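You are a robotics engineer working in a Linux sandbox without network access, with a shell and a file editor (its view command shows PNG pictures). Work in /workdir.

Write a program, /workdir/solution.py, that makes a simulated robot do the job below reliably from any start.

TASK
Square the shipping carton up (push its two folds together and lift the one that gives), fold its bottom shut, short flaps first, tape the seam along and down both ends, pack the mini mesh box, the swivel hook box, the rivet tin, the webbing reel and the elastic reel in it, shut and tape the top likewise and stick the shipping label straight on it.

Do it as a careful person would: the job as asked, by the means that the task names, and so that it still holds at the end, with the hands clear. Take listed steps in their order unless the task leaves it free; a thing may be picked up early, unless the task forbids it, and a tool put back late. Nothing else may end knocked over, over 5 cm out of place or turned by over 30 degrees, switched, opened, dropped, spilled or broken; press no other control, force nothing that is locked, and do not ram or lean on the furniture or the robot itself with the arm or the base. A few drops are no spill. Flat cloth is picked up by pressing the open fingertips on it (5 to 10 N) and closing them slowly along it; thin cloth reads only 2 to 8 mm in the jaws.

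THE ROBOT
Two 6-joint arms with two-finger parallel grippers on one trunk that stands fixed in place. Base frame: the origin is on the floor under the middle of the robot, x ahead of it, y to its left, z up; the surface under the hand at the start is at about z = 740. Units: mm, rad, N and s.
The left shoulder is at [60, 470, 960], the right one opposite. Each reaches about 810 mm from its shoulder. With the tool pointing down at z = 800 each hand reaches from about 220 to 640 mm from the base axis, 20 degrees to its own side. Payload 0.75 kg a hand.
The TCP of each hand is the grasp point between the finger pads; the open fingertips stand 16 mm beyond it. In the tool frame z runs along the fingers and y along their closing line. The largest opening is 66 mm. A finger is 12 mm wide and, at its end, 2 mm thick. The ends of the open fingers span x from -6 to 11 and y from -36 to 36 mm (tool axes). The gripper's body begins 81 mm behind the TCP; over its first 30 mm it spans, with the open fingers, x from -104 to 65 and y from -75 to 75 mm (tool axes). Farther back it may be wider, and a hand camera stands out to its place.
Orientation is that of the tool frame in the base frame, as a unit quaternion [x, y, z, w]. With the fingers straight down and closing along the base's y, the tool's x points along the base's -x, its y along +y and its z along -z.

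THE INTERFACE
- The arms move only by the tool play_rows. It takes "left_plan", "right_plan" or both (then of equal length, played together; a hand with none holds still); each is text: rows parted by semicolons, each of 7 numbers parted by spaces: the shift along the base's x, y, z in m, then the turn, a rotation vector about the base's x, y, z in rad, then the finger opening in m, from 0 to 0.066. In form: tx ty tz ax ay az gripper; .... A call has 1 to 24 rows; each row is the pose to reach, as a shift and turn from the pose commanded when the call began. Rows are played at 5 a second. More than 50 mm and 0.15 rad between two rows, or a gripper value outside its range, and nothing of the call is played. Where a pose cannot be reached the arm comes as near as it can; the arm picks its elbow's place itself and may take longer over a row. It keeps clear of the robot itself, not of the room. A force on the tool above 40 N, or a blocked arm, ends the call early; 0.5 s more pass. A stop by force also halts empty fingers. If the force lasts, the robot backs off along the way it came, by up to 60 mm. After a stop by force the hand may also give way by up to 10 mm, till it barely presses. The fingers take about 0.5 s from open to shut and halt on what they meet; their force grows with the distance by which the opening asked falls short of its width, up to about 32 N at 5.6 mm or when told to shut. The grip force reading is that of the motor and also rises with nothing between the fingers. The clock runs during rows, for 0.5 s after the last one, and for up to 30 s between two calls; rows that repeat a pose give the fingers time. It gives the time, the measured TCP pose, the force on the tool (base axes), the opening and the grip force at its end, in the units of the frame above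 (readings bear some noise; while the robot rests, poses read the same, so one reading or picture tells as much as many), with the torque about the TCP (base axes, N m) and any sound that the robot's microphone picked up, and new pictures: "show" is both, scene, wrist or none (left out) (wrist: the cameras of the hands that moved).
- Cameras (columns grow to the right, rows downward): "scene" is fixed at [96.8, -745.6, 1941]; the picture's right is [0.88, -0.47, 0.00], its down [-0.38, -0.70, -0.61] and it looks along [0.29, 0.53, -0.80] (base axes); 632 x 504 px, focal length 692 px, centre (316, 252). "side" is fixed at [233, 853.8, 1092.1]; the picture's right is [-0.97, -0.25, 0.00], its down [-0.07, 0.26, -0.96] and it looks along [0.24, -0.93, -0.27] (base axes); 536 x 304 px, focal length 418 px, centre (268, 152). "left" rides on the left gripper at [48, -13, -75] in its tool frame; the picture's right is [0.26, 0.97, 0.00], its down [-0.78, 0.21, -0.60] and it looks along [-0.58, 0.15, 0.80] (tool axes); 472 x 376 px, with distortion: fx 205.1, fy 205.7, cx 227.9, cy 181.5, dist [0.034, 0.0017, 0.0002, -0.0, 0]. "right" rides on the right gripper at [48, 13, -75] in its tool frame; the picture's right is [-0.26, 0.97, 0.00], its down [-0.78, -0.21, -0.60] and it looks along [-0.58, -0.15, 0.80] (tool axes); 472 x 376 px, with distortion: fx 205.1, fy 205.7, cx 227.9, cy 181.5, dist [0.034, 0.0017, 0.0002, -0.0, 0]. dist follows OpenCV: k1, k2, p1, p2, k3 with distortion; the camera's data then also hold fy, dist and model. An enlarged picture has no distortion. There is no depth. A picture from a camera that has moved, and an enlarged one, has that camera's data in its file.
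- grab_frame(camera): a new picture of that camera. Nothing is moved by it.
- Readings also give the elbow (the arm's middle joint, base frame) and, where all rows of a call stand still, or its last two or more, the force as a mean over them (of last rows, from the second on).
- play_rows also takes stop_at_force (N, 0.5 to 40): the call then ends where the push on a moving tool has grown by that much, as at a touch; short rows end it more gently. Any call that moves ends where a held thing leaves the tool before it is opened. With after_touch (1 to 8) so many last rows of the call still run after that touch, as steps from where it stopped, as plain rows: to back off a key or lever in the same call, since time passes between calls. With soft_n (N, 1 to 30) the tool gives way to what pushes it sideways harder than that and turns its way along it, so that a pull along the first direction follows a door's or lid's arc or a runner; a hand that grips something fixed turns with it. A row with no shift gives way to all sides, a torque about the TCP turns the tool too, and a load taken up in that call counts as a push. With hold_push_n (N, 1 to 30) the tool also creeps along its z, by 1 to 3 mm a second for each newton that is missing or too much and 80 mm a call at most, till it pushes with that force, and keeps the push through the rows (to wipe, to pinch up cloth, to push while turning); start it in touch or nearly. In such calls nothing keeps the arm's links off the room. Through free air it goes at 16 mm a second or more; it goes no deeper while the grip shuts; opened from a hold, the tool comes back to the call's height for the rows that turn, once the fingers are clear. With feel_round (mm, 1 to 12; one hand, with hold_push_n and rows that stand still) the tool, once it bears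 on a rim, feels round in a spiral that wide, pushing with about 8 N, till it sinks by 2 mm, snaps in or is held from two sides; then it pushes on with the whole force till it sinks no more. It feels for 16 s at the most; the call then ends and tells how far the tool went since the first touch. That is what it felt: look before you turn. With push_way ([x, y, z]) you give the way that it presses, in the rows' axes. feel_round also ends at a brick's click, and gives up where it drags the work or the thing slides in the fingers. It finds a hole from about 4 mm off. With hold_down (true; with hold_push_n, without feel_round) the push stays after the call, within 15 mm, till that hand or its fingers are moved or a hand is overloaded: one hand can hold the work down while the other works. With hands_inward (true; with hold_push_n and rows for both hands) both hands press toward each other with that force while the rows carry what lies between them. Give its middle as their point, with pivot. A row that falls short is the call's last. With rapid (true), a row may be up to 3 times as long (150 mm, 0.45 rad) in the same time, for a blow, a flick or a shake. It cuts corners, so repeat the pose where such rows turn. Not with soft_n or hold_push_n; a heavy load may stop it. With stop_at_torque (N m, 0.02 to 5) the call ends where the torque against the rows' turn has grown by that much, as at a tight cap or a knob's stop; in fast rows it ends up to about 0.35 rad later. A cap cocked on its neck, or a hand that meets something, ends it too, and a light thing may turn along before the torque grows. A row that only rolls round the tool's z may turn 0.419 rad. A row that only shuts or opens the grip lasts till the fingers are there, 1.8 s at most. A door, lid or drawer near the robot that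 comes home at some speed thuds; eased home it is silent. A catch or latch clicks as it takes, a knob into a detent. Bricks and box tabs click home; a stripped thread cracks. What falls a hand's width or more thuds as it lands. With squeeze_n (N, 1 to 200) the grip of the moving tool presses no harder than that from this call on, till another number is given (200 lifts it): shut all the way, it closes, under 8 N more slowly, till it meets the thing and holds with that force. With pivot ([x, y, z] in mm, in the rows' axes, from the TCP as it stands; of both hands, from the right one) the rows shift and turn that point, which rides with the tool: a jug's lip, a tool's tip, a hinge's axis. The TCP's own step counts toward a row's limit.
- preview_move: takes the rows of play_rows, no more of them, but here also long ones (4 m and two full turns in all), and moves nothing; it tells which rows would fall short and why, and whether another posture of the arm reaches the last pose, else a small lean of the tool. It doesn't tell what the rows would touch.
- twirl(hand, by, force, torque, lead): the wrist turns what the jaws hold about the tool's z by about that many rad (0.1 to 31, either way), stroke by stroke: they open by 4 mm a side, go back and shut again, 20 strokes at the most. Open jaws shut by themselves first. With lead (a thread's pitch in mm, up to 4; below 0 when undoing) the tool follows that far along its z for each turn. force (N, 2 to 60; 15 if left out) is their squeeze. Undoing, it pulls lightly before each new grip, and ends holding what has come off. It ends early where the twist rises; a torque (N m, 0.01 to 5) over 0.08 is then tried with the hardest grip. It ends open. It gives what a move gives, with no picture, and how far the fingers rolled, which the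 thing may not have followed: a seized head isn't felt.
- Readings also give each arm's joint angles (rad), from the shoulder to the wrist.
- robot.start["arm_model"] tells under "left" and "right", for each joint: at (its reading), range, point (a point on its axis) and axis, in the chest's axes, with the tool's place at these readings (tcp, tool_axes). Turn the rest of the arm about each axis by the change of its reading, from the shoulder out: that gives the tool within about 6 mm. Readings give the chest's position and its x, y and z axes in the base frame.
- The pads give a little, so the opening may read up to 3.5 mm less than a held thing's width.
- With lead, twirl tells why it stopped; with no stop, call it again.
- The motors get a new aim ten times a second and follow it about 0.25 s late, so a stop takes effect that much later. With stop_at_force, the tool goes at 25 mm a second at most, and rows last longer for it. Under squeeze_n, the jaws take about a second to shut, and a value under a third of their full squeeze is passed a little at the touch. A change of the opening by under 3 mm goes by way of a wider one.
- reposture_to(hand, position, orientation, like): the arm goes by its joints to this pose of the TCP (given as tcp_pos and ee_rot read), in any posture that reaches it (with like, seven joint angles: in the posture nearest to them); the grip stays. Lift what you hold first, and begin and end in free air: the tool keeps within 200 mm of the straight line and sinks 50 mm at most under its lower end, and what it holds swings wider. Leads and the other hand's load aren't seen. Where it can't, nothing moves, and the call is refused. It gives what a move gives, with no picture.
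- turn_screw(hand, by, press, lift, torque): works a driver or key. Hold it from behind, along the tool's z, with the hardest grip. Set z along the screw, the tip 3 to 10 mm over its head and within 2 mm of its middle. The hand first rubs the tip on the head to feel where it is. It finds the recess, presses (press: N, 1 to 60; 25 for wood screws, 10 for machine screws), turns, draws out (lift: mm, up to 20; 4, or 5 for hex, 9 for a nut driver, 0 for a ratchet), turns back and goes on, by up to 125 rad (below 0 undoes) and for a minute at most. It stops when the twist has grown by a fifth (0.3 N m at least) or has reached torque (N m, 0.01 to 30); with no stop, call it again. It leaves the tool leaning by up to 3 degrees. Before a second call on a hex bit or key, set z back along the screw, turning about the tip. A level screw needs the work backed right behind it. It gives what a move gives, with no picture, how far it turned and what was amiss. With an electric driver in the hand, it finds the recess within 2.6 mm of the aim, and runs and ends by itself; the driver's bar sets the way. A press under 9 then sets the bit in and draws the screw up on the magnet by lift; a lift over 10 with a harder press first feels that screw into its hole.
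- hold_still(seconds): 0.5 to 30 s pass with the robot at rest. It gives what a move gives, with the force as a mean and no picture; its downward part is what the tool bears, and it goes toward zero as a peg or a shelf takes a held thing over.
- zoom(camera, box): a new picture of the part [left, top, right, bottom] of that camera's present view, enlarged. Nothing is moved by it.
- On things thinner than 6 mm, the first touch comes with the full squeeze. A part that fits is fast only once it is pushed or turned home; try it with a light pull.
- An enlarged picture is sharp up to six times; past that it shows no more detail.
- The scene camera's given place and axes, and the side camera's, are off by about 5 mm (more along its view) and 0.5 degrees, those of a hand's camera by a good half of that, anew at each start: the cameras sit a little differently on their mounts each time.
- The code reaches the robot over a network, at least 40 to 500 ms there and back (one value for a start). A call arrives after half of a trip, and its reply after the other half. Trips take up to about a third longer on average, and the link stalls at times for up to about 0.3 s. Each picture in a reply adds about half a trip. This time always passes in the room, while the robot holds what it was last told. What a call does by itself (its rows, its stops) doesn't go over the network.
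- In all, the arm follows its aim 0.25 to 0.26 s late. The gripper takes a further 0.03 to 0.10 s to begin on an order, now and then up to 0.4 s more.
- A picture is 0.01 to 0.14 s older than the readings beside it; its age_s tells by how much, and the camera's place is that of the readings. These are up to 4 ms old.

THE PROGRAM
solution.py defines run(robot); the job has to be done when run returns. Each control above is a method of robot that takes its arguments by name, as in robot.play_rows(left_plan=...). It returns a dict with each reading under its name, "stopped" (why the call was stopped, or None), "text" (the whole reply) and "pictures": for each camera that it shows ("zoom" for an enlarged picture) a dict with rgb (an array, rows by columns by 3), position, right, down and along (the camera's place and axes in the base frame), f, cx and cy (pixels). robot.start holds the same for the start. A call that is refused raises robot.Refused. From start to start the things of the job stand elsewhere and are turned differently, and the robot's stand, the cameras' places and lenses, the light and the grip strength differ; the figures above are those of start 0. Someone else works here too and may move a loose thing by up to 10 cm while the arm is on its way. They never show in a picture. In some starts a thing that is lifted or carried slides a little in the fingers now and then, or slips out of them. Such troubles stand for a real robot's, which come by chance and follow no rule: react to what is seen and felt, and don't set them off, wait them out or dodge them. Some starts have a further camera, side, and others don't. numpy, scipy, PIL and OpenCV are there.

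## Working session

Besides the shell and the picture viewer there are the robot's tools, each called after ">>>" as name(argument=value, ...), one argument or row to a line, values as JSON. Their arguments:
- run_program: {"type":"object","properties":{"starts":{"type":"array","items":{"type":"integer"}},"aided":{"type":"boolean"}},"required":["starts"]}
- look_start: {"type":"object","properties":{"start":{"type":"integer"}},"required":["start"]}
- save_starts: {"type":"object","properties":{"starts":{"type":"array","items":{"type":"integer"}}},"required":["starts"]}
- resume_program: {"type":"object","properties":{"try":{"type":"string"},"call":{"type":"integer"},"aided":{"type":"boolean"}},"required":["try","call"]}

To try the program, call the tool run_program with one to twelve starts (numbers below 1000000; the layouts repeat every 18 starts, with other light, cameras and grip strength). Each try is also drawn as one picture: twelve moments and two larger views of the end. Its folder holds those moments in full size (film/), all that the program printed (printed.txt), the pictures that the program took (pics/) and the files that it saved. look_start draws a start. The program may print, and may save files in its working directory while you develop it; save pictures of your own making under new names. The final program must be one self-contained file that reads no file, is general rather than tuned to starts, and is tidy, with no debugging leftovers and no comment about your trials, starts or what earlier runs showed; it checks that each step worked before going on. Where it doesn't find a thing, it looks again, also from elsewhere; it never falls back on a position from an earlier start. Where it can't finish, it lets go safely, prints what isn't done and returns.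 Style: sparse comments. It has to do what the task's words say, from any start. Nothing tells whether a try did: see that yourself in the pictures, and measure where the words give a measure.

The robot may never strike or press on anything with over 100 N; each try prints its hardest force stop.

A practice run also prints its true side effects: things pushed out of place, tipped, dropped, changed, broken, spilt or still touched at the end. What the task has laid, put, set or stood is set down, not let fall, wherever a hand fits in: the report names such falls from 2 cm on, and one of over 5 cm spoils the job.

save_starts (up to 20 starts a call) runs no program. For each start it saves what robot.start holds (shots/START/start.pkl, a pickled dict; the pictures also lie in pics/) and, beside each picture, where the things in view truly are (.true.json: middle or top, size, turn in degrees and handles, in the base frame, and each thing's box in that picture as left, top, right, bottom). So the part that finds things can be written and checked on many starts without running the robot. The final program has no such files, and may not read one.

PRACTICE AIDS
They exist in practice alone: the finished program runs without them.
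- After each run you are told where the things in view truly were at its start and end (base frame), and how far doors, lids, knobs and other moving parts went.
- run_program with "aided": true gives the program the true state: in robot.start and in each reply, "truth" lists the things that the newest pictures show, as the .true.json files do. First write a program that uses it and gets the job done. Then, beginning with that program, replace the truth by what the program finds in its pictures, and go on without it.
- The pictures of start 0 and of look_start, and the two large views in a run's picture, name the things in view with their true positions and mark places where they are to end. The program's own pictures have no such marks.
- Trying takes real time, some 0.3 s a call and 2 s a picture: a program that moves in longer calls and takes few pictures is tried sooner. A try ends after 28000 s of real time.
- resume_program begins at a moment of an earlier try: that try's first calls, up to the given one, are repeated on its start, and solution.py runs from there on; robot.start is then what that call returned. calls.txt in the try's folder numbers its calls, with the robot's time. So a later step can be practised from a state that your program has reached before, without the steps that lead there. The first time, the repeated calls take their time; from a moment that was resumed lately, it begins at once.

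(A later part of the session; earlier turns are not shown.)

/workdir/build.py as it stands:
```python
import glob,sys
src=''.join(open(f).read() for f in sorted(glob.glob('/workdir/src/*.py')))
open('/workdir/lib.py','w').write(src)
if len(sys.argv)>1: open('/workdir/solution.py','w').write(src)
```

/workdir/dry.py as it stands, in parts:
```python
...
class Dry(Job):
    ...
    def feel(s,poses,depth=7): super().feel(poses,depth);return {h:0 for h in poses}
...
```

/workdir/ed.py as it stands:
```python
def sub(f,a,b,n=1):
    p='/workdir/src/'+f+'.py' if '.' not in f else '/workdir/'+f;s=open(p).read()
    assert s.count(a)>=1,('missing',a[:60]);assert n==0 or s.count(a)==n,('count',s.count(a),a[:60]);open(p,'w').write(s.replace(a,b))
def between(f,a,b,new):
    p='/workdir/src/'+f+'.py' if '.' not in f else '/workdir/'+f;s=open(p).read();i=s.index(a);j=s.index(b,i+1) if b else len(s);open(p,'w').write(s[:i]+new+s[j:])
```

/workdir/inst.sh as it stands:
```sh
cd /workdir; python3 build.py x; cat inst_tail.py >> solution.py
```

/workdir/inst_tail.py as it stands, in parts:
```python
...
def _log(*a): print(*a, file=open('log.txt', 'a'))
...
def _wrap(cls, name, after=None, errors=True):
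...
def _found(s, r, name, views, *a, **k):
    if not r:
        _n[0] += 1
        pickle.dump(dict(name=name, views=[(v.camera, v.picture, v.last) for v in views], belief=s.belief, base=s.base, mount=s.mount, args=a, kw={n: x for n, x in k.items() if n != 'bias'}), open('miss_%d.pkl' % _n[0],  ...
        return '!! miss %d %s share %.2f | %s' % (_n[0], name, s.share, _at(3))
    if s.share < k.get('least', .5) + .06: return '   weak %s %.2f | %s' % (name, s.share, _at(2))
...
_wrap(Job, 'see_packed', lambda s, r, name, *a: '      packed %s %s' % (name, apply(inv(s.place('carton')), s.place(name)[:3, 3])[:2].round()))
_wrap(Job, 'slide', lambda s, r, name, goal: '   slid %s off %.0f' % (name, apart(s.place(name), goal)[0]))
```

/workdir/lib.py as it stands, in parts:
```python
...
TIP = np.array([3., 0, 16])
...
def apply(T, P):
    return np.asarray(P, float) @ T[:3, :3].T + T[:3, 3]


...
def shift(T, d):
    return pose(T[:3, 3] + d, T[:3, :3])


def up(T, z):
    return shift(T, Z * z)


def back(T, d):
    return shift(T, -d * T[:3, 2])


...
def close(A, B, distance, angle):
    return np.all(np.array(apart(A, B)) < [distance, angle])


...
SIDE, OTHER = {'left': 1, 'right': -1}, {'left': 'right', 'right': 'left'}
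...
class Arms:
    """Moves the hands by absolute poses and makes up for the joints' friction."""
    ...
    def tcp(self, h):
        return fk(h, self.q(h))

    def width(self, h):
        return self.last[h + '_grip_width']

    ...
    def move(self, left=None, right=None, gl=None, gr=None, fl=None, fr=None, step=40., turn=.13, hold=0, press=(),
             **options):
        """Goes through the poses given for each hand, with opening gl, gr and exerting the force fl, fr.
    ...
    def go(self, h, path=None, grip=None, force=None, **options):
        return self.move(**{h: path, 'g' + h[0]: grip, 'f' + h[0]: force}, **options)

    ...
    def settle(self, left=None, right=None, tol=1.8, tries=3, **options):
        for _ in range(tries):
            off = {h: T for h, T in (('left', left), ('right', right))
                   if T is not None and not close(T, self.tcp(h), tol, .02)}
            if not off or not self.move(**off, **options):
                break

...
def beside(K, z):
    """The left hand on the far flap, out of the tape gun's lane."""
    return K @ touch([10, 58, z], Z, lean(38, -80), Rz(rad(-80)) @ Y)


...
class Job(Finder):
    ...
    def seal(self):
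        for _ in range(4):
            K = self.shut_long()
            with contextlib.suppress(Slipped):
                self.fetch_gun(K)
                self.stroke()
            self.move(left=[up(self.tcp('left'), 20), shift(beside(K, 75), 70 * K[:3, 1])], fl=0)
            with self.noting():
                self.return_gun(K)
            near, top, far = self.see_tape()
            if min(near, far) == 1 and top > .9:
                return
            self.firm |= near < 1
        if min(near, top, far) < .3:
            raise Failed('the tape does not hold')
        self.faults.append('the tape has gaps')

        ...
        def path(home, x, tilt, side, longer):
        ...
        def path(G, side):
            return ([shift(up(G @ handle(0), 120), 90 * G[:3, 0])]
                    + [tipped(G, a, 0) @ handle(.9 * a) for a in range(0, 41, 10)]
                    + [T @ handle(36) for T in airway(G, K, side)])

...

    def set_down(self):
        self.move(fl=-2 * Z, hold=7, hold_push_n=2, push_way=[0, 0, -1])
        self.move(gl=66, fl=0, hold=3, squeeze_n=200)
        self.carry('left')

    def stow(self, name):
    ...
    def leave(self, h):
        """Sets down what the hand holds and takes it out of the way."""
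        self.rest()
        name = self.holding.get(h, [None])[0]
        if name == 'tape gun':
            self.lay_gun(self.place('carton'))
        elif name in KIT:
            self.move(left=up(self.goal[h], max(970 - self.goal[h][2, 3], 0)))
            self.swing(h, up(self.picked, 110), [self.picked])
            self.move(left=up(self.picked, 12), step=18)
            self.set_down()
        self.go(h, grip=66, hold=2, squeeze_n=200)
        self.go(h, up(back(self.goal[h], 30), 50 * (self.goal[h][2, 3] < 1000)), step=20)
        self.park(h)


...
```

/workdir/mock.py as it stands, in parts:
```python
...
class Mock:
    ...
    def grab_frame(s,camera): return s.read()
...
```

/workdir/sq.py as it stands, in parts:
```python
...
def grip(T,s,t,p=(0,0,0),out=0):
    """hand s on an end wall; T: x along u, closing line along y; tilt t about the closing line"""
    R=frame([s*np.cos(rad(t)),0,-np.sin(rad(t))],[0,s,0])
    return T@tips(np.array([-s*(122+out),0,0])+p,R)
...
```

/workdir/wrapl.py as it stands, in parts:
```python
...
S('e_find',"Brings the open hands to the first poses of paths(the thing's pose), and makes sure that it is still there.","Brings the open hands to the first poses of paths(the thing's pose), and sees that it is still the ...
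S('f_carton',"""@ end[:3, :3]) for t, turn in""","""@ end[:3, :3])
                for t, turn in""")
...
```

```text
truly, at the start (base frame, mm): shipping carton middle [396.0, 5.0, 742.0], turned -87.0 degrees; mini mesh box middle [341.0, 398.0, 762.0], turned 13.0 degrees; shipping carton inside top [351.0, 2.0, 828.0], turned -87.0 degrees; swivel hook box middle [316.0, 305.0, 757.0], turned 13.0 degrees; rivet tin middle [415.0, 328.0, 756.0], turned 13.0 degrees; webbing reel middle [331.0, 219.0, 759.0], turned 13.0 degrees; elastic reel middle [428.0, 241.0, 765.0], turned 13.0 degrees; shipping label middle [649.0, -408.0, 815.0], turned -82.0 degrees; shipping carton front bottom flap middle [302.0, 0.0, 742.0], turned to 0.0 degrees (shut 90.0, open 0.0); shipping carton left bottom flap middle [304.0, 35.0, 749.0], turned to 0.0 degrees (shut 90.0, open 0.0); shipping carton left wall middle [394.0, 40.0, 749.0], turned to 2.0 degrees (shut 90.0, open 0.0); shipping carton back bottom flap middle [311.0, -170.0, 752.0], turned to 0.0 degrees (shut 90.0, open 0.0); shipping carton back wall middle [405.0, -165.0, 752.0], turned to 178.0 degrees (shut 90.0, open 0.0); shipping carton right bottom flap middle [317.0, -205.0, 745.0], turned to -0.0 degrees (shut 90.0, open 0.0); shipping carton front top flap middle [490.0, 10.0, 742.0], turned to 0.0 degrees (shut 90.0, open 0.0); shipping carton left top flap middle [484.0, 45.0, 749.0], turned to 0.0 degrees (shut 90.0, open 0.0)
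truly, at the end (base frame, mm): shipping carton middle [309.0, -74.0, 792.0], turned 146.0 degrees; mini mesh box middle [357.0, 1.0, 761.0], turned -125.0 degrees; shipping carton inside top [357.0, -2.0, 748.0], turned 146.0 degrees; swivel hook box middle [287.0, 36.0, 760.0], turned -120.0 degrees; rivet tin middle [419.0, -51.0, 759.0], turned -102.0 degrees; webbing reel middle [343.0, -36.0, 794.0], turned -79.0 degrees; elastic reel middle [375.0, 22.0, 800.0], turned -103.0 degrees; shipping label middle [330.0, -36.0, 845.0], turned 56.0 degrees; blue tape gun middle [366.0, -340.0, 769.0], turned -27.0 degrees; picking tray middle [363.0, 313.0, 746.0], turned 13.0 degrees; shipping carton right top flap middle [291.0, 43.0, 839.0], turned to 89.9 degrees (shut 90.0, open 0.0); shipping carton back top flap middle [380.0, 35.0, 843.0], turned to 90.1 degrees (shut 90.0, open 0.0); shipping carton back wall middle [404.0, 71.0, 792.0], turned to 90.7 degrees (shut 90.0, open 0.0); shipping carton front top flap middle [333.0, -38.0, 843.0], turned to 90.2 degrees (shut 90.0, open 0.0); shipping carton left top flap middle [421.0, -46.0, 839.0], turned to 89.9 degrees (shut 90.0, open 0.0); shipping carton right wall middle [255.0, 66.0, 792.0], turned to 89.3 degrees (shut 90.0, open 0.0)
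truly, parts that move: shipping carton front bottom flap turns from 90 (shut) to 0 (open) degrees: 0 at the start, -1.4 to 90.3 on the way, 90 at the end; shipping carton left bottom flap turns from 90 (shut) to 0 (open) degrees: 0 at the start, 0 to 146.4 on the way, 89.7 at the end; shipping carton left wall turns from 90 (shut) to 0 (open) degrees: 2 at the start, 2 to 135 on the way, 89.3 at the end; shipping carton back bottom flap turns from 90 (shut) to 0 (open) degrees: 0 at the start, -1.4 to 90.3 on the way, 90 at the end; shipping carton back wall turns from 90 (shut) to 0 (open) degrees: 178 at the start, 45 to 178 on the way, 90.7 at the end; shipping carton right bottom flap turns from 90 (shut) to 0 (open) degrees: -0 at the start, -0 to 143.2 on the way, 89.7 at the end; shipping carton front top flap turns from 90 (shut) to 0 (open) degrees: 0 at the start, -76.7 to 90.3 on the way, 90.2 at the end; shipping carton left top flap turns from 90 (shut) to 0 (open) degrees: 0 at the start, 0 to 141.3 on the way, 89.9 at the end
The carton is packed and labelled.
```

```bash
cd /workdir; for s in $(seq 168 179); do echo "== $s"; grep "!!\|weak\|true_up\|recentred\|tape " runs/107_start$s/log.txt | cut -c1-260; done
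```

```text
== 168
575    tape [1. 1. 1.]
678    weak carton 0.78 | see_carton:1430 _found:2285
1184    tape [1. 1. 1.]
== 169
578    tape [1. 1. 1.]
698 !! STOP stopped in row 1 (left hand): the force on the tool passed its limit at 45 N (the readings | pack:2013 transfer:2021 pick:2057 | [(array([462., 323., 785.]), array([-2.,  1.,  5.]))]
896    weak carton 0.78 | see_carton:1430 _found:2285
1216    tape [1. 1. 1.]
== 170
556    tape [1. 1. 1.]
801    weak carton 0.67 | see_packed:2120 _found:2285
1150    tape [1. 1. 1.]
1164 !! STOP stopped in row 1 (right hand): the force on the tool passed its limit at 40 N (the reading | label:2154 take_label:2208 | [(array([ 596., -285.,  839.]), array([-2., -1.,  9.]))]
== 171
555    tape [1. 1. 1.]
1025 !! play Slipped the tape gun has slipped out of the hand | seal:1685 fetch_gun:1727 take_gun:1878
1025 !! take_gun Slipped the tape gun has slipped out of the hand | seal:1685 fetch_gun:1727
1073 !! hang True
== 172
606    tape [1. 1. 1.]
1256    tape [1. 1. 1.]
== 173
671    tape [1. 1. 1.]
1412 !! hang True
1444    tape [1. 1. 1.]
== 174
553    tape [1. 1. 1.]
1135    tape [1. 1. 1.]
== 175
612    tape [1. 1. 1.]
932    weak carton 0.77 | see_carton:1430 _found:2285
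1266    tape [1. 1. 1.]
== 176
543    tape [1. 1. 1.]
1141    tape [1. 1. 1.]
== 177
600    tape [1. 1. 1.]
== 178
== 179
94 !! STOP stopped in row 4 (left hand): the force on the tool passed its limit at 43 N (the readings | make_room:1250 slide:1278 | [(array([372., 455., 759.]), array([-1., -0.,  6.]))]
563    tape [1. 1. 1.]
864    weak carton 0.78 | see_carton:1430 _found:2285
1164    tape [1. 1. 1.]
```

```bash
cd /workdir; for s in 171 177 178; do echo "== $s"; tail -9 runs/107_start$s/log.txt | cut -c1-200; tail -22 runs/107_start$s/calls.txt | tr '\n' ';'; echo; ls runs/107_start$s/pics | grep png | tail -6 | tr '\n' ' '; echo; done
```

```text
== 171
922       carton [352.  -4.] -36 sh -1 [ 84. -43.  87. -44.] | fold_short:1462
963       carton [354.  -4.] -37 sh -1 [84. 31. 88. 11.] | check_long:1533
968       carton [354.  -5.] -37 sh -1 [84. 31. 87. 11.] | check_long:1533
1006       carton [354.  -6.] -36 sh 0 [84. 89. 87. 92.] | shut_long:1556
1025 !! play Slipped the tape gun has slipped out of the hand | seal:1685 fetch_gun:1727 take_gun:1878
1025 !! take_gun Slipped the tape gun has slipped out of the hand | seal:1685 fetch_gun:1727
1036    lie hub up True [ 485. -329.] 16
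1073 !! hang True
1077    lie hub up True [ 478. -284.] 17
585 1061.1 s play_rows;586 1063.3 s play_rows;587 1064.1 s play_rows;588 1067.9 s play_rows;589 1071.7 s play_rows;590 1073.1 s play_rows;591 1074.3 s play_rows;592 1076.3 s play_rows;593 1077.3 s play_rows;594 1077.4 s grab_frame;595 1081.9 s play_rows;596 1082.9 s play_rows;597 1083.0 s grab_frame;598 1085.6 s play_rows;599 1086.6 s play_rows;600 1086.7 s grab_frame;601 1088.8 s play_rows;602 1089.8 s play_rows;603 1092.2 s play_rows;604 1093.4 s play_rows;605 1094.4 s play_rows;606 1096.8 s play_rows;
618_right.png 621_right.png 633_right.png 653_right.png 656_left.png 659_right.png 
== 177
580    lie hub up True [ 431. -268.] -2
589       carton [364. -13.] -31 sh 2 [86. 84. 86. 88.] | see_tape:1711
600    tape [1. 1. 1.]
644       carton [347.  -6.] -36 sh -2 [-0.  1. -0.  1.] | turn_over:1637
703       carton [346.  -6.] -36 sh -2 [ -0. -42.  -0. -44.] | spread_long:1675
746       packed swivel hook box [-85. -12.]
789       packed rivet tin [ 81. -10.]
828       packed mini mesh box [ 2. -3.]
862       packed webbing reel [ -1. -30.]
460 874.1 s play_rows;461 875.0 s play_rows;462 875.9 s play_rows;463 877.2 s play_rows;464 878.1 s play_rows;465 880.6 s play_rows;466 882.5 s play_rows;467 887.2 s play_rows;468 889.9 s play_rows;469 890.8 s play_rows;470 893.1 s play_rows;471 894.5 s play_rows;472 896.2 s play_rows;473 897.7 s play_rows;474 898.8 s play_rows;475 899.0 s grab_frame;476 900.7 s play_rows;477 902.2 s play_rows;478 907.1 s play_rows;479 908.4 s play_rows;480 909.4 s play_rows;481 910.5 s play_rows;
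470_left.png 488_left.png 492_left.png 506_left.png 511_left.png 528_left.png 
== 178
101    slid kit off 6
126 213.9 s play_rows;127 215.6 s play_rows;128 217.0 s play_rows;129 218.4 s play_rows;130 219.8 s play_rows;131 221.2 s play_rows;132 222.4 s play_rows;133 226.3 s play_rows;134 227.9 s reposture_to;135 230.5 s play_rows;136 231.6 s play_rows;137 231.7 s grab_frame;138 235.2 s play_rows;139 238.4 s play_rows;140 239.4 s play_rows;141 239.5 s grab_frame;142 241.7 s play_rows;143 242.8 s play_rows;144 246.7 s play_rows;145 247.9 s play_rows;146 248.9 s play_rows;147 251.9 s play_rows;
108_right.png 113_left.png 114_right.png 141_right.png 166_left.png 170_right.png 
```

```bash
cd /workdir; python3 - <<'EOF'
import cv2,numpy as np
fs=['107_start171/pics/656_left.png','107_start171/pics/659_right.png','107_start177/pics/506_left.png','107_start177/pics/528_left.png','107_start178/pics/166_left.png','107_start178/pics/170_right.png']
ims=[cv2.imread('runs/'+f) for f in fs]
for im,f in zip(ims,fs): cv2.putText(im,f[9:12]+' '+f.split('/')[-1],(5,18),0,.55,(0,255,255),2)
cv2.imwrite('m.png',np.vstack([np.hstack(ims[0::2]),np.hstack(ims[1::2])]))
EOF
sed -n '1276,1280p;2055,2058p;2206,2209p' runs/107_start169/solution.py; cat runs/107_start173/log.txt | tail -22 | cut -c1-150
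```

```text
        above, start, end = self.approach(name, paths)['left']
        self.go('left', above, 18)
        z = self.feel(dict(left=start))['left'] + 2
        self.go('left', up(start, z), step=6, press=SIDE)
        self.go('left', grip=0, hold=5, squeeze_n=14, press=SIDE)
            self.settle(left=back(G, 45))
            self.move(left=G, step=15)
            self.settle(left=G)
            self.move(gl=0, hold=4, squeeze_n=20, press=SIDE)
        self.move(right=way[2], step=10)
        self.settle(right=way[2])
        self.move(gr=0, hold=5, press=SIDE)
        self.move(right=way[3:], step=8)
852       packed swivel hook box [-81. -13.]
903       packed rivet tin [ 82. -14.]
957       packed mini mesh box [-0. -1.]
996       packed webbing reel [  1. -29.]
1031       packed elastic reel [ 0. 32.]
1041       carton [347.  -5.] -35 sh -2 [ -1. -42.  -0. -45.] | pack:2015
1128       carton [349.  -2.] -35 sh -2 [ 85. -42.  87. -44.] | fold_short:1462
1174       carton [350.  -6.] -34 sh -1 [84. 33. 87. 15.] | check_long:1533
1182       carton [350.  -6.] -34 sh -1 [84. 33. 87. 15.] | check_long:1533
1226       carton [351.  -6.] -33 sh 1 [84. 89. 87. 88.] | shut_long:1556
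1263    gun True H[-216.   34.    0.] a33 reach 543
1272       bear 1 z -52 pry 0 g 22.5 roller [110.  -1. -42.]
1324       bear -1 z -10 pry 4 g 23.1 roller [-127.   -2.   -0.]
1327       rub (-51, 51, 7) g 23.9 roller [-120.   -2.  -30.]
1335       rub (-36, 26, 3) g 24.4 roller [-122.   -2.  -32.]
1371    lie hub up True [ 444. -350.] 0
1412 !! hang True
1418    lie hub up True [ 439. -312.] 20
1430       carton [350.  -4.] -33 sh -0 [84. 85. 87. 88.] | see_tape:1711
1444    tape [1. 1. 1.]
1484    seat (array([-2.,  1.]), np.float64(-1.0))
1578    slid tray off 3
```

View /workdir/m.png

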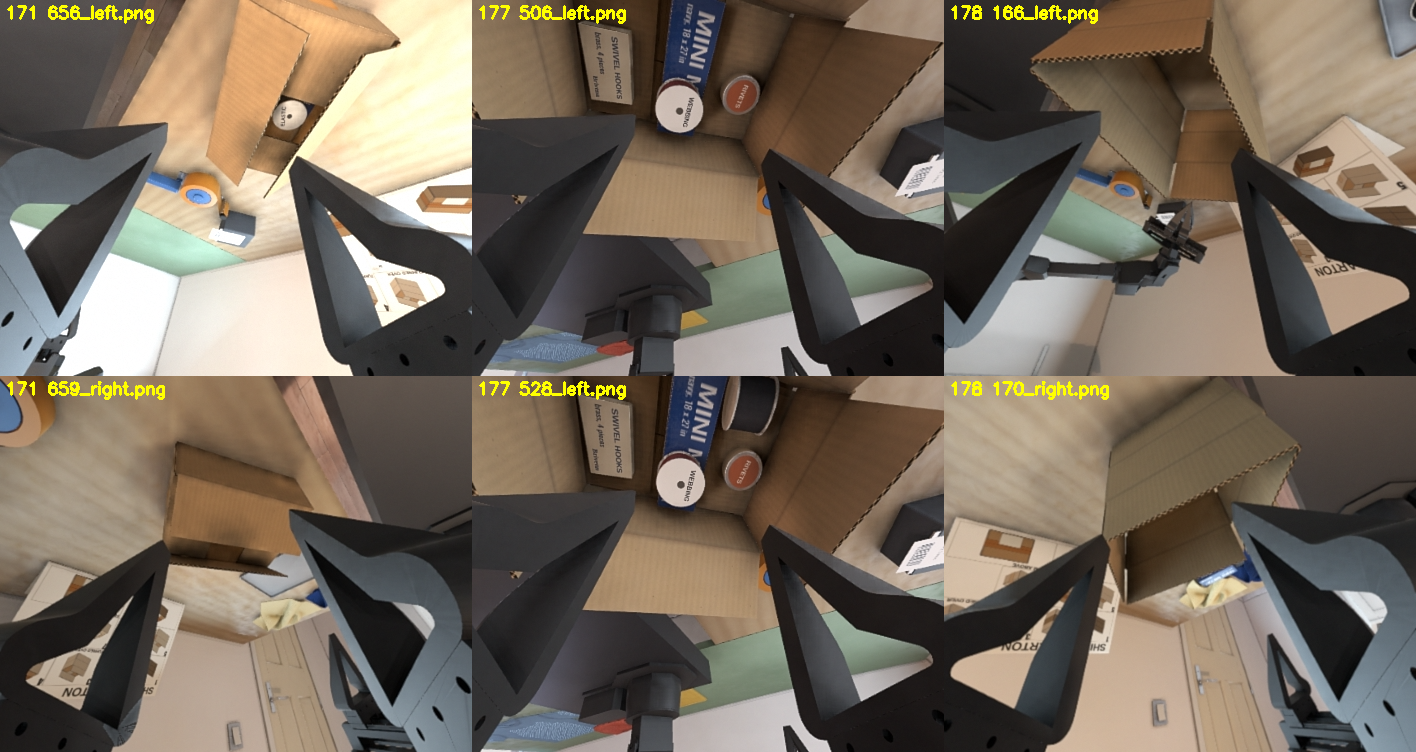

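```bash
cd /workdir; cat > solution.py <<'EOF'
import sys;sys.path.insert(0,'/workdir')
from lib import *
from PIL import Image
def run(robot):
    st=dict(robot.start);st['pictures']={h:robot.grab_frame(camera=h)['pictures'][h] for h in SIDE}
    robot.start.update(st);a=Arms(robot);a.grip['left']=0
    def show(tag):
        r=robot.grab_frame(camera='left');Image.fromarray(r['pictures']['left']['rgb']).save('v_%s.png'%tag)
        T={t['name']:t for t in r['truth']};o=''
        for n,t in T.items():
            if 'elastic' in n or 'mini mesh box' in n: o+=' %s %s tilt %s'%(n,np.round(t.get('centre',t.get('top'))),t.get('tilt'))
        print(tag,'tips',apply(a.tcp('left'),TIP).round(),'z',a.tcp('left')[:3,2].round(2),'y',a.tcp('left')[:3,1].round(2),'g',a.width('left'),np.round(a.last['left_wrist_force']),o)
    show('0')
    a.move(fl=-2*Z,hold=7,hold_push_n=2,push_way=[0,0,-1]);show('1')
    a.move(gl=66,fl=0,hold=3,squeeze_n=200);show('2')
    a.move(left=back(a.goal['left'],34),step=7);show('3')
EOF
sed -n 455,476p runs/107_start177/calls.txt | tr '\n' ';'; grep -n "truth" dev.py | head -5
```

```text
455 866.6 s play_rows;456 870.6 s play_rows;457 871.7 s play_rows;458 871.9 s grab_frame;459 873.3 s play_rows;460 874.1 s play_rows;461 875.0 s play_rows;462 875.9 s play_rows;463 877.2 s play_rows;464 878.1 s play_rows;465 880.6 s play_rows;466 882.5 s play_rows;467 887.2 s play_rows;468 889.9 s play_rows;469 890.8 s play_rows;470 893.1 s play_rows;471 894.5 s play_rows;472 896.2 s play_rows;473 897.7 s play_rows;474 898.8 s play_rows;475 899.0 s grab_frame;476 900.7 s play_rows;15:        s.now={t['name'].replace('shipping carton ','').replace('shipping ',''):t for t in r.get('truth') or []};s.T.update(s.now)
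52:def gun_truth(g,R0):
```

>>> resume_program(
  try="107_start177",
  call=469,
  aided=true,
)

```text
start 177: the program ran to its end; ended at 898 s after 9 calls; force stops 0; side effects: picking tray was pushed out of place; order elastic is still touched; picture: runs/108_start177/film.png
truly, at the start (base frame, mm): shipping carton middle [453.0, 130.0, 742.0], turned -98.0 degrees; mini mesh box middle [563.0, 517.0, 762.0], turned 0.0 degrees; shipping carton inside top [409.0, 136.0, 828.0], turned -98.0 degrees; swivel hook box middle [518.0, 432.0, 757.0], turned 0.0 degrees; rivet tin middle [620.0, 432.0, 756.0], turned 0.0 degrees; webbing reel middle [513.0, 345.0, 759.0], turned 0.0 degrees; elastic reel middle [613.0, 345.0, 765.0], turned 0.0 degrees; shipping label middle [696.0, -312.0, 815.0], turned -97.0 degrees; shipping carton back bottom flap middle [338.0, -26.0, 752.0], turned to 0.0 degrees (shut 90.0, open 0.0); navy mesh sample middle [359.0, 755.0, 757.0]; shipping carton right bottom flap middle [337.0, -61.0, 745.0], turned to -0.0 degrees (shut 90.0, open 0.0); shipping carton back wall middle [431.0, -38.0, 752.0], turned to 178.0 degrees (shut 90.0, open 0.0); shipping carton right wall middle [426.0, -73.0, 745.0], turned to 2.0 degrees (shut 90.0, open 0.0); shipping carton front bottom flap middle [360.0, 143.0, 742.0], turned to 0.0 degrees (shut 90.0, open 0.0); shipping carton left bottom flap middle [369.0, 177.0, 749.0], turned to 0.0 degrees (shut 90.0, open 0.0); shipping carton back top flap middle [524.0, -51.0, 752.0], turned to 0.0 degrees (shut 90.0, open 0.0)
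truly, at the end (base frame, mm): shipping carton middle [303.0, -74.0, 792.0], turned 144.0 degrees; mini mesh box middle [353.0, -7.0, 762.0], turned -125.0 degrees; shipping carton inside top [355.0, -4.0, 748.0], turned 144.0 degrees; swivel hook box middle [275.0, 34.0, 760.0], turned -121.0 degrees; rivet tin middle [414.0, -59.0, 759.0], turned -128.0 degrees; webbing reel middle [334.0, -28.0, 795.0], turned -127.0 degrees; elastic reel middle [375.0, 20.0, 805.0], turned -132.0 degrees; shipping label middle [696.0, -312.0, 815.0], turned -97.0 degrees; shipping carton back wall middle [402.0, 69.0, 793.0], turned to 91.8 degrees (shut 90.0, open 0.0); shipping carton back bottom flap middle [376.0, 34.0, 742.0], turned to 89.9 degrees (shut 90.0, open 0.0); shipping carton back top flap middle [419.0, 92.0, 875.0], turned to -43.2 degrees (shut 90.0, open 0.0); shipping carton front bottom flap middle [329.0, -39.0, 742.0], turned to 90.0 degrees (shut 90.0, open 0.0); shipping carton right bottom flap middle [290.0, 45.0, 746.0], turned to 89.7 degrees (shut 90.0, open 0.0); shipping carton left bottom flap middle [415.0, -50.0, 746.0], turned to 89.7 degrees (shut 90.0, open 0.0); shipping carton right wall middle [254.0, 69.0, 792.0], turned to 88.2 degrees (shut 90.0, open 0.0); shipping carton right top flap middle [255.0, 69.0, 882.0], turned to 0.8 degrees (shut 90.0, open 0.0)
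truly, parts that move: shipping carton back bottom flap turns from 90 (shut) to 0 (open) degrees: 0 at the start, -1.4 to 90.3 on the way, 89.9 at the end; shipping carton right bottom flap turns from 90 (shut) to 0 (open) degrees: -0 at the start, -0 to 142.3 on the way, 89.7 at the end; shipping carton back wall turns from 90 (shut) to 0 (open) degrees: 178 at the start, 45 to 178 on the way, 91.8 at the end; shipping carton right wall turns from 90 (shut) to 0 (open) degrees: 2 at the start, 2 to 135 on the way, 88.2 at the end; shipping carton front bottom flap turns from 90 (shut) to 0 (open) degrees: 0 at the start, -1.4 to 90.3 on the way, 90 at the end; shipping carton left bottom flap turns from 90 (shut) to 0 (open) degrees: 0 at the start, 0 to 145.8 on the way, 89.7 at the end; shipping carton back top flap turns from 90 (shut) to 0 (open) degrees: 0 at the start, -76.8 to 6.7 on the way, -43.2 at the end; shipping carton left wall turns from 90 (shut) to 0 (open) degrees: 2 at the start, 2 to 135 on the way, 88.2 at the end
0 tips [371.  11. 815.] z [ 0.07  0.   -1.  ] y [ 0.81 -0.58  0.06] g 47.0 [-6.  8.  1.]  mini mesh box [353.  -7. 762.] tilt 0 elastic reel [372.  22. 816.] tilt 3
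1 tips [371.  10. 803.] z [ 0.07 -0.   -1.  ] y [ 0.81 -0.58  0.06] g 47.0 [ 0. -1.  1.]  mini mesh box [353.  -7. 762.] tilt 0 elastic reel [373.  21. 804.] tilt 2
2 tips [370.  11. 801.] z [ 0.07  0.   -1.  ] y [ 0.81 -0.58  0.06] g 66.0 [-0.  3.  1.]  mini mesh box [353.  -7. 762.] tilt 0 elastic reel [379.  17. 801.] tilt 0
3 tips [364.  14. 818.] z [ 0.05  0.03 -1.  ] y [ 0.81 -0.59  0.03] g 66.0 [ 1. -1. -4.]  mini mesh box [353.  -7. 762.] tilt 0 elastic reel [375.  20. 804.] tilt 9
```

```bash
cd /workdir; for s in 132 133 136 139 140 143; do echo "== $s"; grep -A0 "put:\|set_down:" runs/103_start$s/trace.txt | tail -10 | cut -c1-150; done; grep "elastic reel" runs/103*/log.txt | grep see_packed | cut -c1-170; grep -n "elastic" src/c_shapes.py
```

```text
== 132
877.0 set_down:2073 l p[333 -25 795] e[0 0 0] r0 F[ 2 -3  0] g52 | in[ 5  3 11] t0 
878.7 set_down:2074 l p[333 -25 795] e[0 0 0] r0 F[-4  7 -1] g66 | 
880.5 put:2069 l p[335 -20 821] e[-0  1 -8] r1 F[-0 -1 -3] g66 | 
--
912.5 put:2066 l p[365  26 818] e[-2  3  2] r0 F[ 0 -2  3] g47 | in[ 4  2 17] t0 
913.7 put:2067 l p[366  24 814] e[-1  1 -2] r0 F[-6  8  1] g47 | in[ 3  2 16] t0 
914.9 put:2067 l p[367  22 815] e[ 1 -1 -1] r0 F[ 0 -1 -2] g47 | in[ 4  2 16] t1 
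917.5 set_down:2073 l p[370  18 814] e[0 0 0] r0 F[ 3 -4  1] g47 | in[ 4  2 16] t2 
919.3 set_down:2074 l p[370  18 814] e[0 0 0] r0 F[-2  2  1] g66 | 
921.0 put:2069 l p[368  23 836] e[ -2   4 -11] r1 F[ 2 -1 -4] g66 | 
== 133
843.6 set_down:2074 l p[328 -31 789] e[0 0 0] r0 F[ 3 -5  1] g66 | 
845.3 put:2069 l p[329 -29 823] e[-1 -2  1] r0 F[ 0 -2 -5] g66 | 
--
870.4 put:2066 l p[359  20 815] e[-2  2 -1] r0 F[ 0 -0  2] g48 | in[ 3 -1 17] t1 
871.6 put:2067 l p[362  19 815] e[ 1  1 -1] r0 F[-5  8 -0] g48 | in[ 3 -0 17] t0 
872.8 put:2067 l p[363  17 816] e[ 2 -1 -0] r0 F[ 7 -9 -2] g48 | in[ 3  0 18] t0 
874.1 put:2067 l p[362  18 816] e[ 0 -1  0] r1 F[ 6 -9 -4] g48 | in[ 3 -1 17] t0 
876.8 set_down:2073 l p[361  16 813] e[0 0 0] r0 F[ 3 -3  1] g48 | in[ 4  0 17] t1 
878.6 set_down:2074 l p[361  16 811] e[0 0 0] r0 F[ 2 -4 -1] g66 | 
880.3 put:2069 l p[361  17 839] e[ 0 -1 -6] r1 F[-0 -2 -4] g66 | 
== 136
1635.6 set_down:2074 l p[333 -27 789] e[0 0 0] r0 F[0 0 1] g66 | 
1637.5 put:2069 l p[336 -26 824] e[ 1 -3  2] r1 F[ 1 -2 -4] g66 | 
--
1668.5 put:2066 l p[366  29 817] e[-2  4  1] r0 F[ 0 -1  2] g47 | in[ 2  6 15] t0 
1670.3 put:2067 l p[369  25 814] e[ 1  1 -2] r0 F[-5  9 -1] g47 | in[ 1  5 14] t0 
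1672.2 put:2067 l p[370  24 817] e[ 2 -0  1] r0 F[ 6 -9 -2] g47 | in[ 1  5 15] t0 
1674.0 put:2067 l p[369  23 817] e[ 1 -1  1] r0 F[  6 -10  -3] g47 | in[ 1  5 15] t0 
1677.2 set_down:2073 l p[369  22 812] e[0 0 0] r0 F[ 3 -4  0] g47 | in[ 1  5 14] t1 
1679.6 set_down:2074 l p[368  21 811] e[0 0 0] r0 F[ 4 -6 -0] g66 | 
1681.5 put:2069 l p[367  21 838] e[-0 -1 -7] r0 F[ 2 -3 -3] g66 | 
== 139
818.1 put:2067 l p[333 -33 806] e[1 0 1] r0 F[  6 -12  -2] g51 | in[ 7 -4 11] t3 
820.4 set_down:2073 l p[333 -34 801] e[0 0 0] r0 F[ 3 -4  0] g51 | in[ 7 -4 11] t4 
821.8 set_down:2074 l p[333 -34 802] e[0 0 0] r0 F[ 3 -5 -0] g66 | 
823.4 put:2069 l p[333 -27 826] e[-1  2 -9] r1 F[ 3 -6 -3] g66 | 
--
856.1 put:2066 l p[365  21 814] e[-2  2 -2] r0 F[-0 -1  3] g48 | in[ 7 -5 18] t0 
857.0 put:2067 l p[367  19 815] e[-1  0 -1] r0 F[-6  8 -1] g48 | in[ 7 -5 18] t0 
859.2 set_down:2073 l p[368  18 804] e[0 0 0] r0 F[ 1 -1  3] g48 | in[ 7 -5 18] t0 
860.6 set_down:2074 l p[367  18 801] e[0 0 0] r0 F[ 0 -1  0] g66 | 
862.2 put:2069 l p[368  18 836] e[ 1 -0  1] r0 F[ 1 -1 -5] g66 | 
== 140
943.6 set_down:2073 l p[341 -32 792] e[0 0 0] r0 F[-0  1  6] g51 | in[ 4  5 13] t2 
945.2 set_down:2074 l p[341 -33 792] e[0 0 0] r0 F[-4  7  1] g66 | 
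946.9 put:2069 l p[343 -29 825] e[-0 -1 -0] r0 F[ 0 -2 -4] g66 | 
--
970.6 put:2066 l p[376  23 816] e[1 4 0] r0 F[-1  1  2] g48 | in[ 2  6 18] t1 
971.7 put:2067 l p[373  21 813] e[-1  2 -3] r1 F[-6  8  0] g48 | in[ 2  5 18] t1 
972.8 put:2067 l p[374  20 815] e[-1  1 -1] r0 F[-3  4 -0] g48 | in[ 1  6 18] t1 
975.2 set_down:2073 l p[375  18 808] e[0 0 0] r0 F[-1  1  2] g48 | in[ 2  5 18] t1 
976.9 set_down:2074 l p[375  17 808] e[0 0 0] r0 F[-6  8  0] g66 | 
978.6 put:2069 l p[373  20 829] e[ -2   3 -13] r1 F[ 1 -1 -4] g66 | 
== 143
881.9 set_down:2073 l p[337 -28 790] e[0 0 0] r0 F[-3  6  3] g51 | in[ 1 -0 12] t1 
883.8 set_down:2074 l p[338 -30 790] e[0 0 0] r0 F[-2  3  0] g66 | 
885.5 put:2069 l p[342 -26 826] e[ 2 -0  3] r0 F[ 2 -4 -3] g66 | 
--
916.8 put:2066 l p[369  28 815] e[-0  6 -1] r0 F[ 1 -2  3] g47 | in[ 1  0 15] t0 
918.1 put:2067 l p[369  22 814] e[-1  1 -2] r0 F[-6  9 -1] g47 | in[ 1  1 14] t1 
919.4 put:2067 l p[371  21 816] e[ 1 -1 -0] r0 F[ 2 -2 -2] g47 | in[-0  1 15] t1 
922.1 set_down:2073 l p[374  16 816] e[0 0 0] r0 F[ 2 -2  2] g47 | in[ 1  0 15] t2 
924.0 set_down:2074 l p[373  17 814] e[0 0 0] r0 F[-2  4 -1] g66 | 
925.8 put:2069 l p[372  19 837] e[ -1   2 -11] r1 F[ 0 -0 -3] g66 | 
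runs/103_start132/log.txt:   see_packed:2104 find elastic reel left 0.89 at[374.  17.] err[-3.8 -0.1  0.2] -0.0
runs/103_start133/log.txt:   see_packed:2104 find elastic reel left 0.89 at[362.  16.] err[0.1 0.4 0.1] 0.0
runs/103_start134/log.txt:   see_packed:2104 find elastic reel left 0.89 at[384.   7.] err[-3.6  3.   0.9] 0.0
runs/103_start135/log.txt:   see_packed:2104 find elastic reel left 0.89 at[374.  23.] err[-1.6  0.5  0.3] -0.0
runs/103_start136/log.txt:   see_packed:2104 find elastic reel left 0.89 at[372.  16.] err[-4.5  4.4 -0. ] 0.0
runs/103_start138/log.txt:   see_packed:2104 find elastic reel left 0.89 at[382.  21.] err[-5.8 -3.7  0.5] 0.0
runs/103_start139/log.txt:   see_packed:2104 find elastic reel left 0.89 at[366.  24.] err[ 1.1 -6.3  0.2] 0.0
runs/103_start140/log.txt:   see_packed:2104 find elastic reel left 0.83 at[380.  14.] err[-4.4  3.   0.4] -0.0
runs/103_start141/log.txt:!! see_packed:2104 find elastic reel left 0.89 at[373.  26.] err[-6.9 -3.3  0.2] -0.0
runs/103_start142/log.txt:   see_packed:2104 find elastic reel left 0.89 at[364.  22.] err[ 1.  -0.2  0. ] 0.0
runs/103_start143/log.txt:   see_packed:2104 find elastic reel left 0.89 at[374.  13.] err[0.3 1.4 0.2] 0.0
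142:       'elastic reel': (50, -82)}
149:    'elastic reel': steady(Shape([circle(26, 42)], dict(white=circle(19, 42, n=8)[:, 0]))),
```

```bash
cd /workdir; grep -h "SLIP" runs/*/log.txt | grep -v "gun" | cut -c1-150 | head; cat > e1.py <<'EOF'
from ed import *
sub('h_pack','''    def set_down(self):
        self.move(fl=-2 * Z, hold=7, hold_push_n=2, push_way=[0, 0, -1])
''','''    def set_down(self):
        """Lowers the held thing the last 14 mm or so, till it bears on its place, and lets go."""
        self.move(left=up(self.goal['left'], -10), step=5, press=SIDE)
        self.move(fl=-2 * Z, hold=11, hold_push_n=3, push_way=[0, 0, -1])
''')
sub('h_pack','''            self.move(left=G, step=15)
            self.settle(left=G)
            self.move(gl=0, hold=4, squeeze_n=20, press=SIDE)
''','''            self.move(left=G, step=15)
            if close(G, self.tcp('left'), 10, .1):
                self.settle(left=G)
                self.move(gl=0, hold=4, squeeze_n=20, press=SIDE)
''')
sub('h_pack','up(self.picked, 12), step=18','up(self.picked, 14), step=18')
sub('g_tape',"self.move(left=[up(self.tcp('left'), 20), shift(beside(K, 75), 70 * K[:3, 1])], fl=0)","self.move(left=[up(self.tcp('left'), 90), shift(beside(K, 95), 70 * K[:3, 1])], fl=0)")
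sub('f_carton',"self.feel(dict(left=start))['left']","self.feel(dict(left=start), 4)['left']")
sub('inst_tail.py',"belief=s.belief,","belief=vars(s.belief),")
sub('inst_tail.py',"_wrap(Job, 'slide',","""_sd = Job.set_down
def _set_down(s):
    z = apply(s.tcp('left'), TIP)[2]; _sd(s); _log('      set down from %.0f to %.0f' % (z, apply(s.tcp('left'), TIP)[2]))
Job.set_down = _set_down
_wrap(Job, 'slide',""")
sub('inst_tail.py',"        pickle.dump(dict(","        with contextlib.suppress(Exception): pickle.dump(dict(")
EOF
python3 e1.py; grep -h "pick:" runs/103*/trace.txt | awk '{print $2}' | sort | uniq -c; grep -h "pick:2040\|pick:2039\|pick:2041" runs/103_start132/trace.txt | head -8 | cut -c1-120; (time python3 dry.py 9 4) 2>&1 | tail -12
```

```text
!! SLIP 1320.5 take_label:1969 the label has slipped out of the hand None
     55 pick:2037
     76 pick:2038
     55 pick:2039
     60 pick:2040
     55 pick:2041
     55 pick:2047
737.3 pick:2039 l p[493 444 752] e[-1  0 -0] r0 F[-0  1  2] g66 | 
739.8 pick:2041 l p[493 443 751] e[ 0 -1 -1] r0 F[-2  0  4] g47 | 
780.1 pick:2039 l p[499 345 753] e[-1  2  3] r0 F[-5  1  2] g66 | 
781.1 pick:2040 l p[499 345 748] e[-0  2 -2] r1 F[-6  2  3] g66 | 
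782.0 pick:2040 l p[500 342 751] e[ 1 -1  0] r0 F[ 0  1 -5] g66 | 
784.5 pick:2041 l p[502 341 753] e[ 2 -1  2] r1 F[4 0 1] g50 | 
821.5 pick:2039 l p[580 405 759] e[-3  2  1] r0 F[1 0 2] g65 | 
822.4 pick:2040 l p[582 402 758] e[-1 -1 -0] r1 F[-8  1  0] g65 | 
  ! stroke:1976 rub:1924 {'rplat': -17}
  stretch {('r', 'crack_short', 1480): 574, ('r', 'crack_short', 1485): 578, ('r', 'swing', 478): 574, ('r', 'fold_short', 1458): 573, ('r', 'fold_short', 1461): 576, ('r', 'look', 1009): 576, ('r', 'take_gun', 1881): 575, ('r', 'lay_gun', 1990): 580, ('r', 'leave', 2238): 579}
9 t 1210 calls 532 tray [0. 0.]
  reach 535  reach 548  ! bear:1930 rub:1924 {'rplat': 12}
  ! stroke:1975 rub:1924 {'rplat': -21}
  ! stroke:1976 rub:1924 {'rplat': -17}
  stretch {('r', 'crack_short', 1480): 574, ('r', 'crack_short', 1485): 578, ('r', 'swing', 478): 574, ('r', 'fold_short', 1458): 573, ('r', 'fold_short', 1461): 576, ('r', 'look', 1009): 576, ('l', 'slide', 1284): 576, ('r', 'leave', 2238): 579}
4 t 1243 calls 533 tray [0. 0.]

real	0m33.807s
user	0m33.790s
sys	0m0.087s
```

```bash
cd /workdir; grep -h "pick:2039" runs/103*/trace.txt | sed 's/.*e\[\([^]]*\)\] r\([0-9]*\).*/\1 \2/' | awk '{d=sqrt($1*$1+$2*$2+$3*$3); printf "%.0f/%d\n", d,$4}' | sort -n | uniq -c | tr '\n' ' '; sh inst.sh; python3 -c "import solution"
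```

```text
     12 1/0       1 1/1      23 2/0       4 2/1       6 3/0       2 3/1       5 4/0       1 5/0       1 6/1 
```

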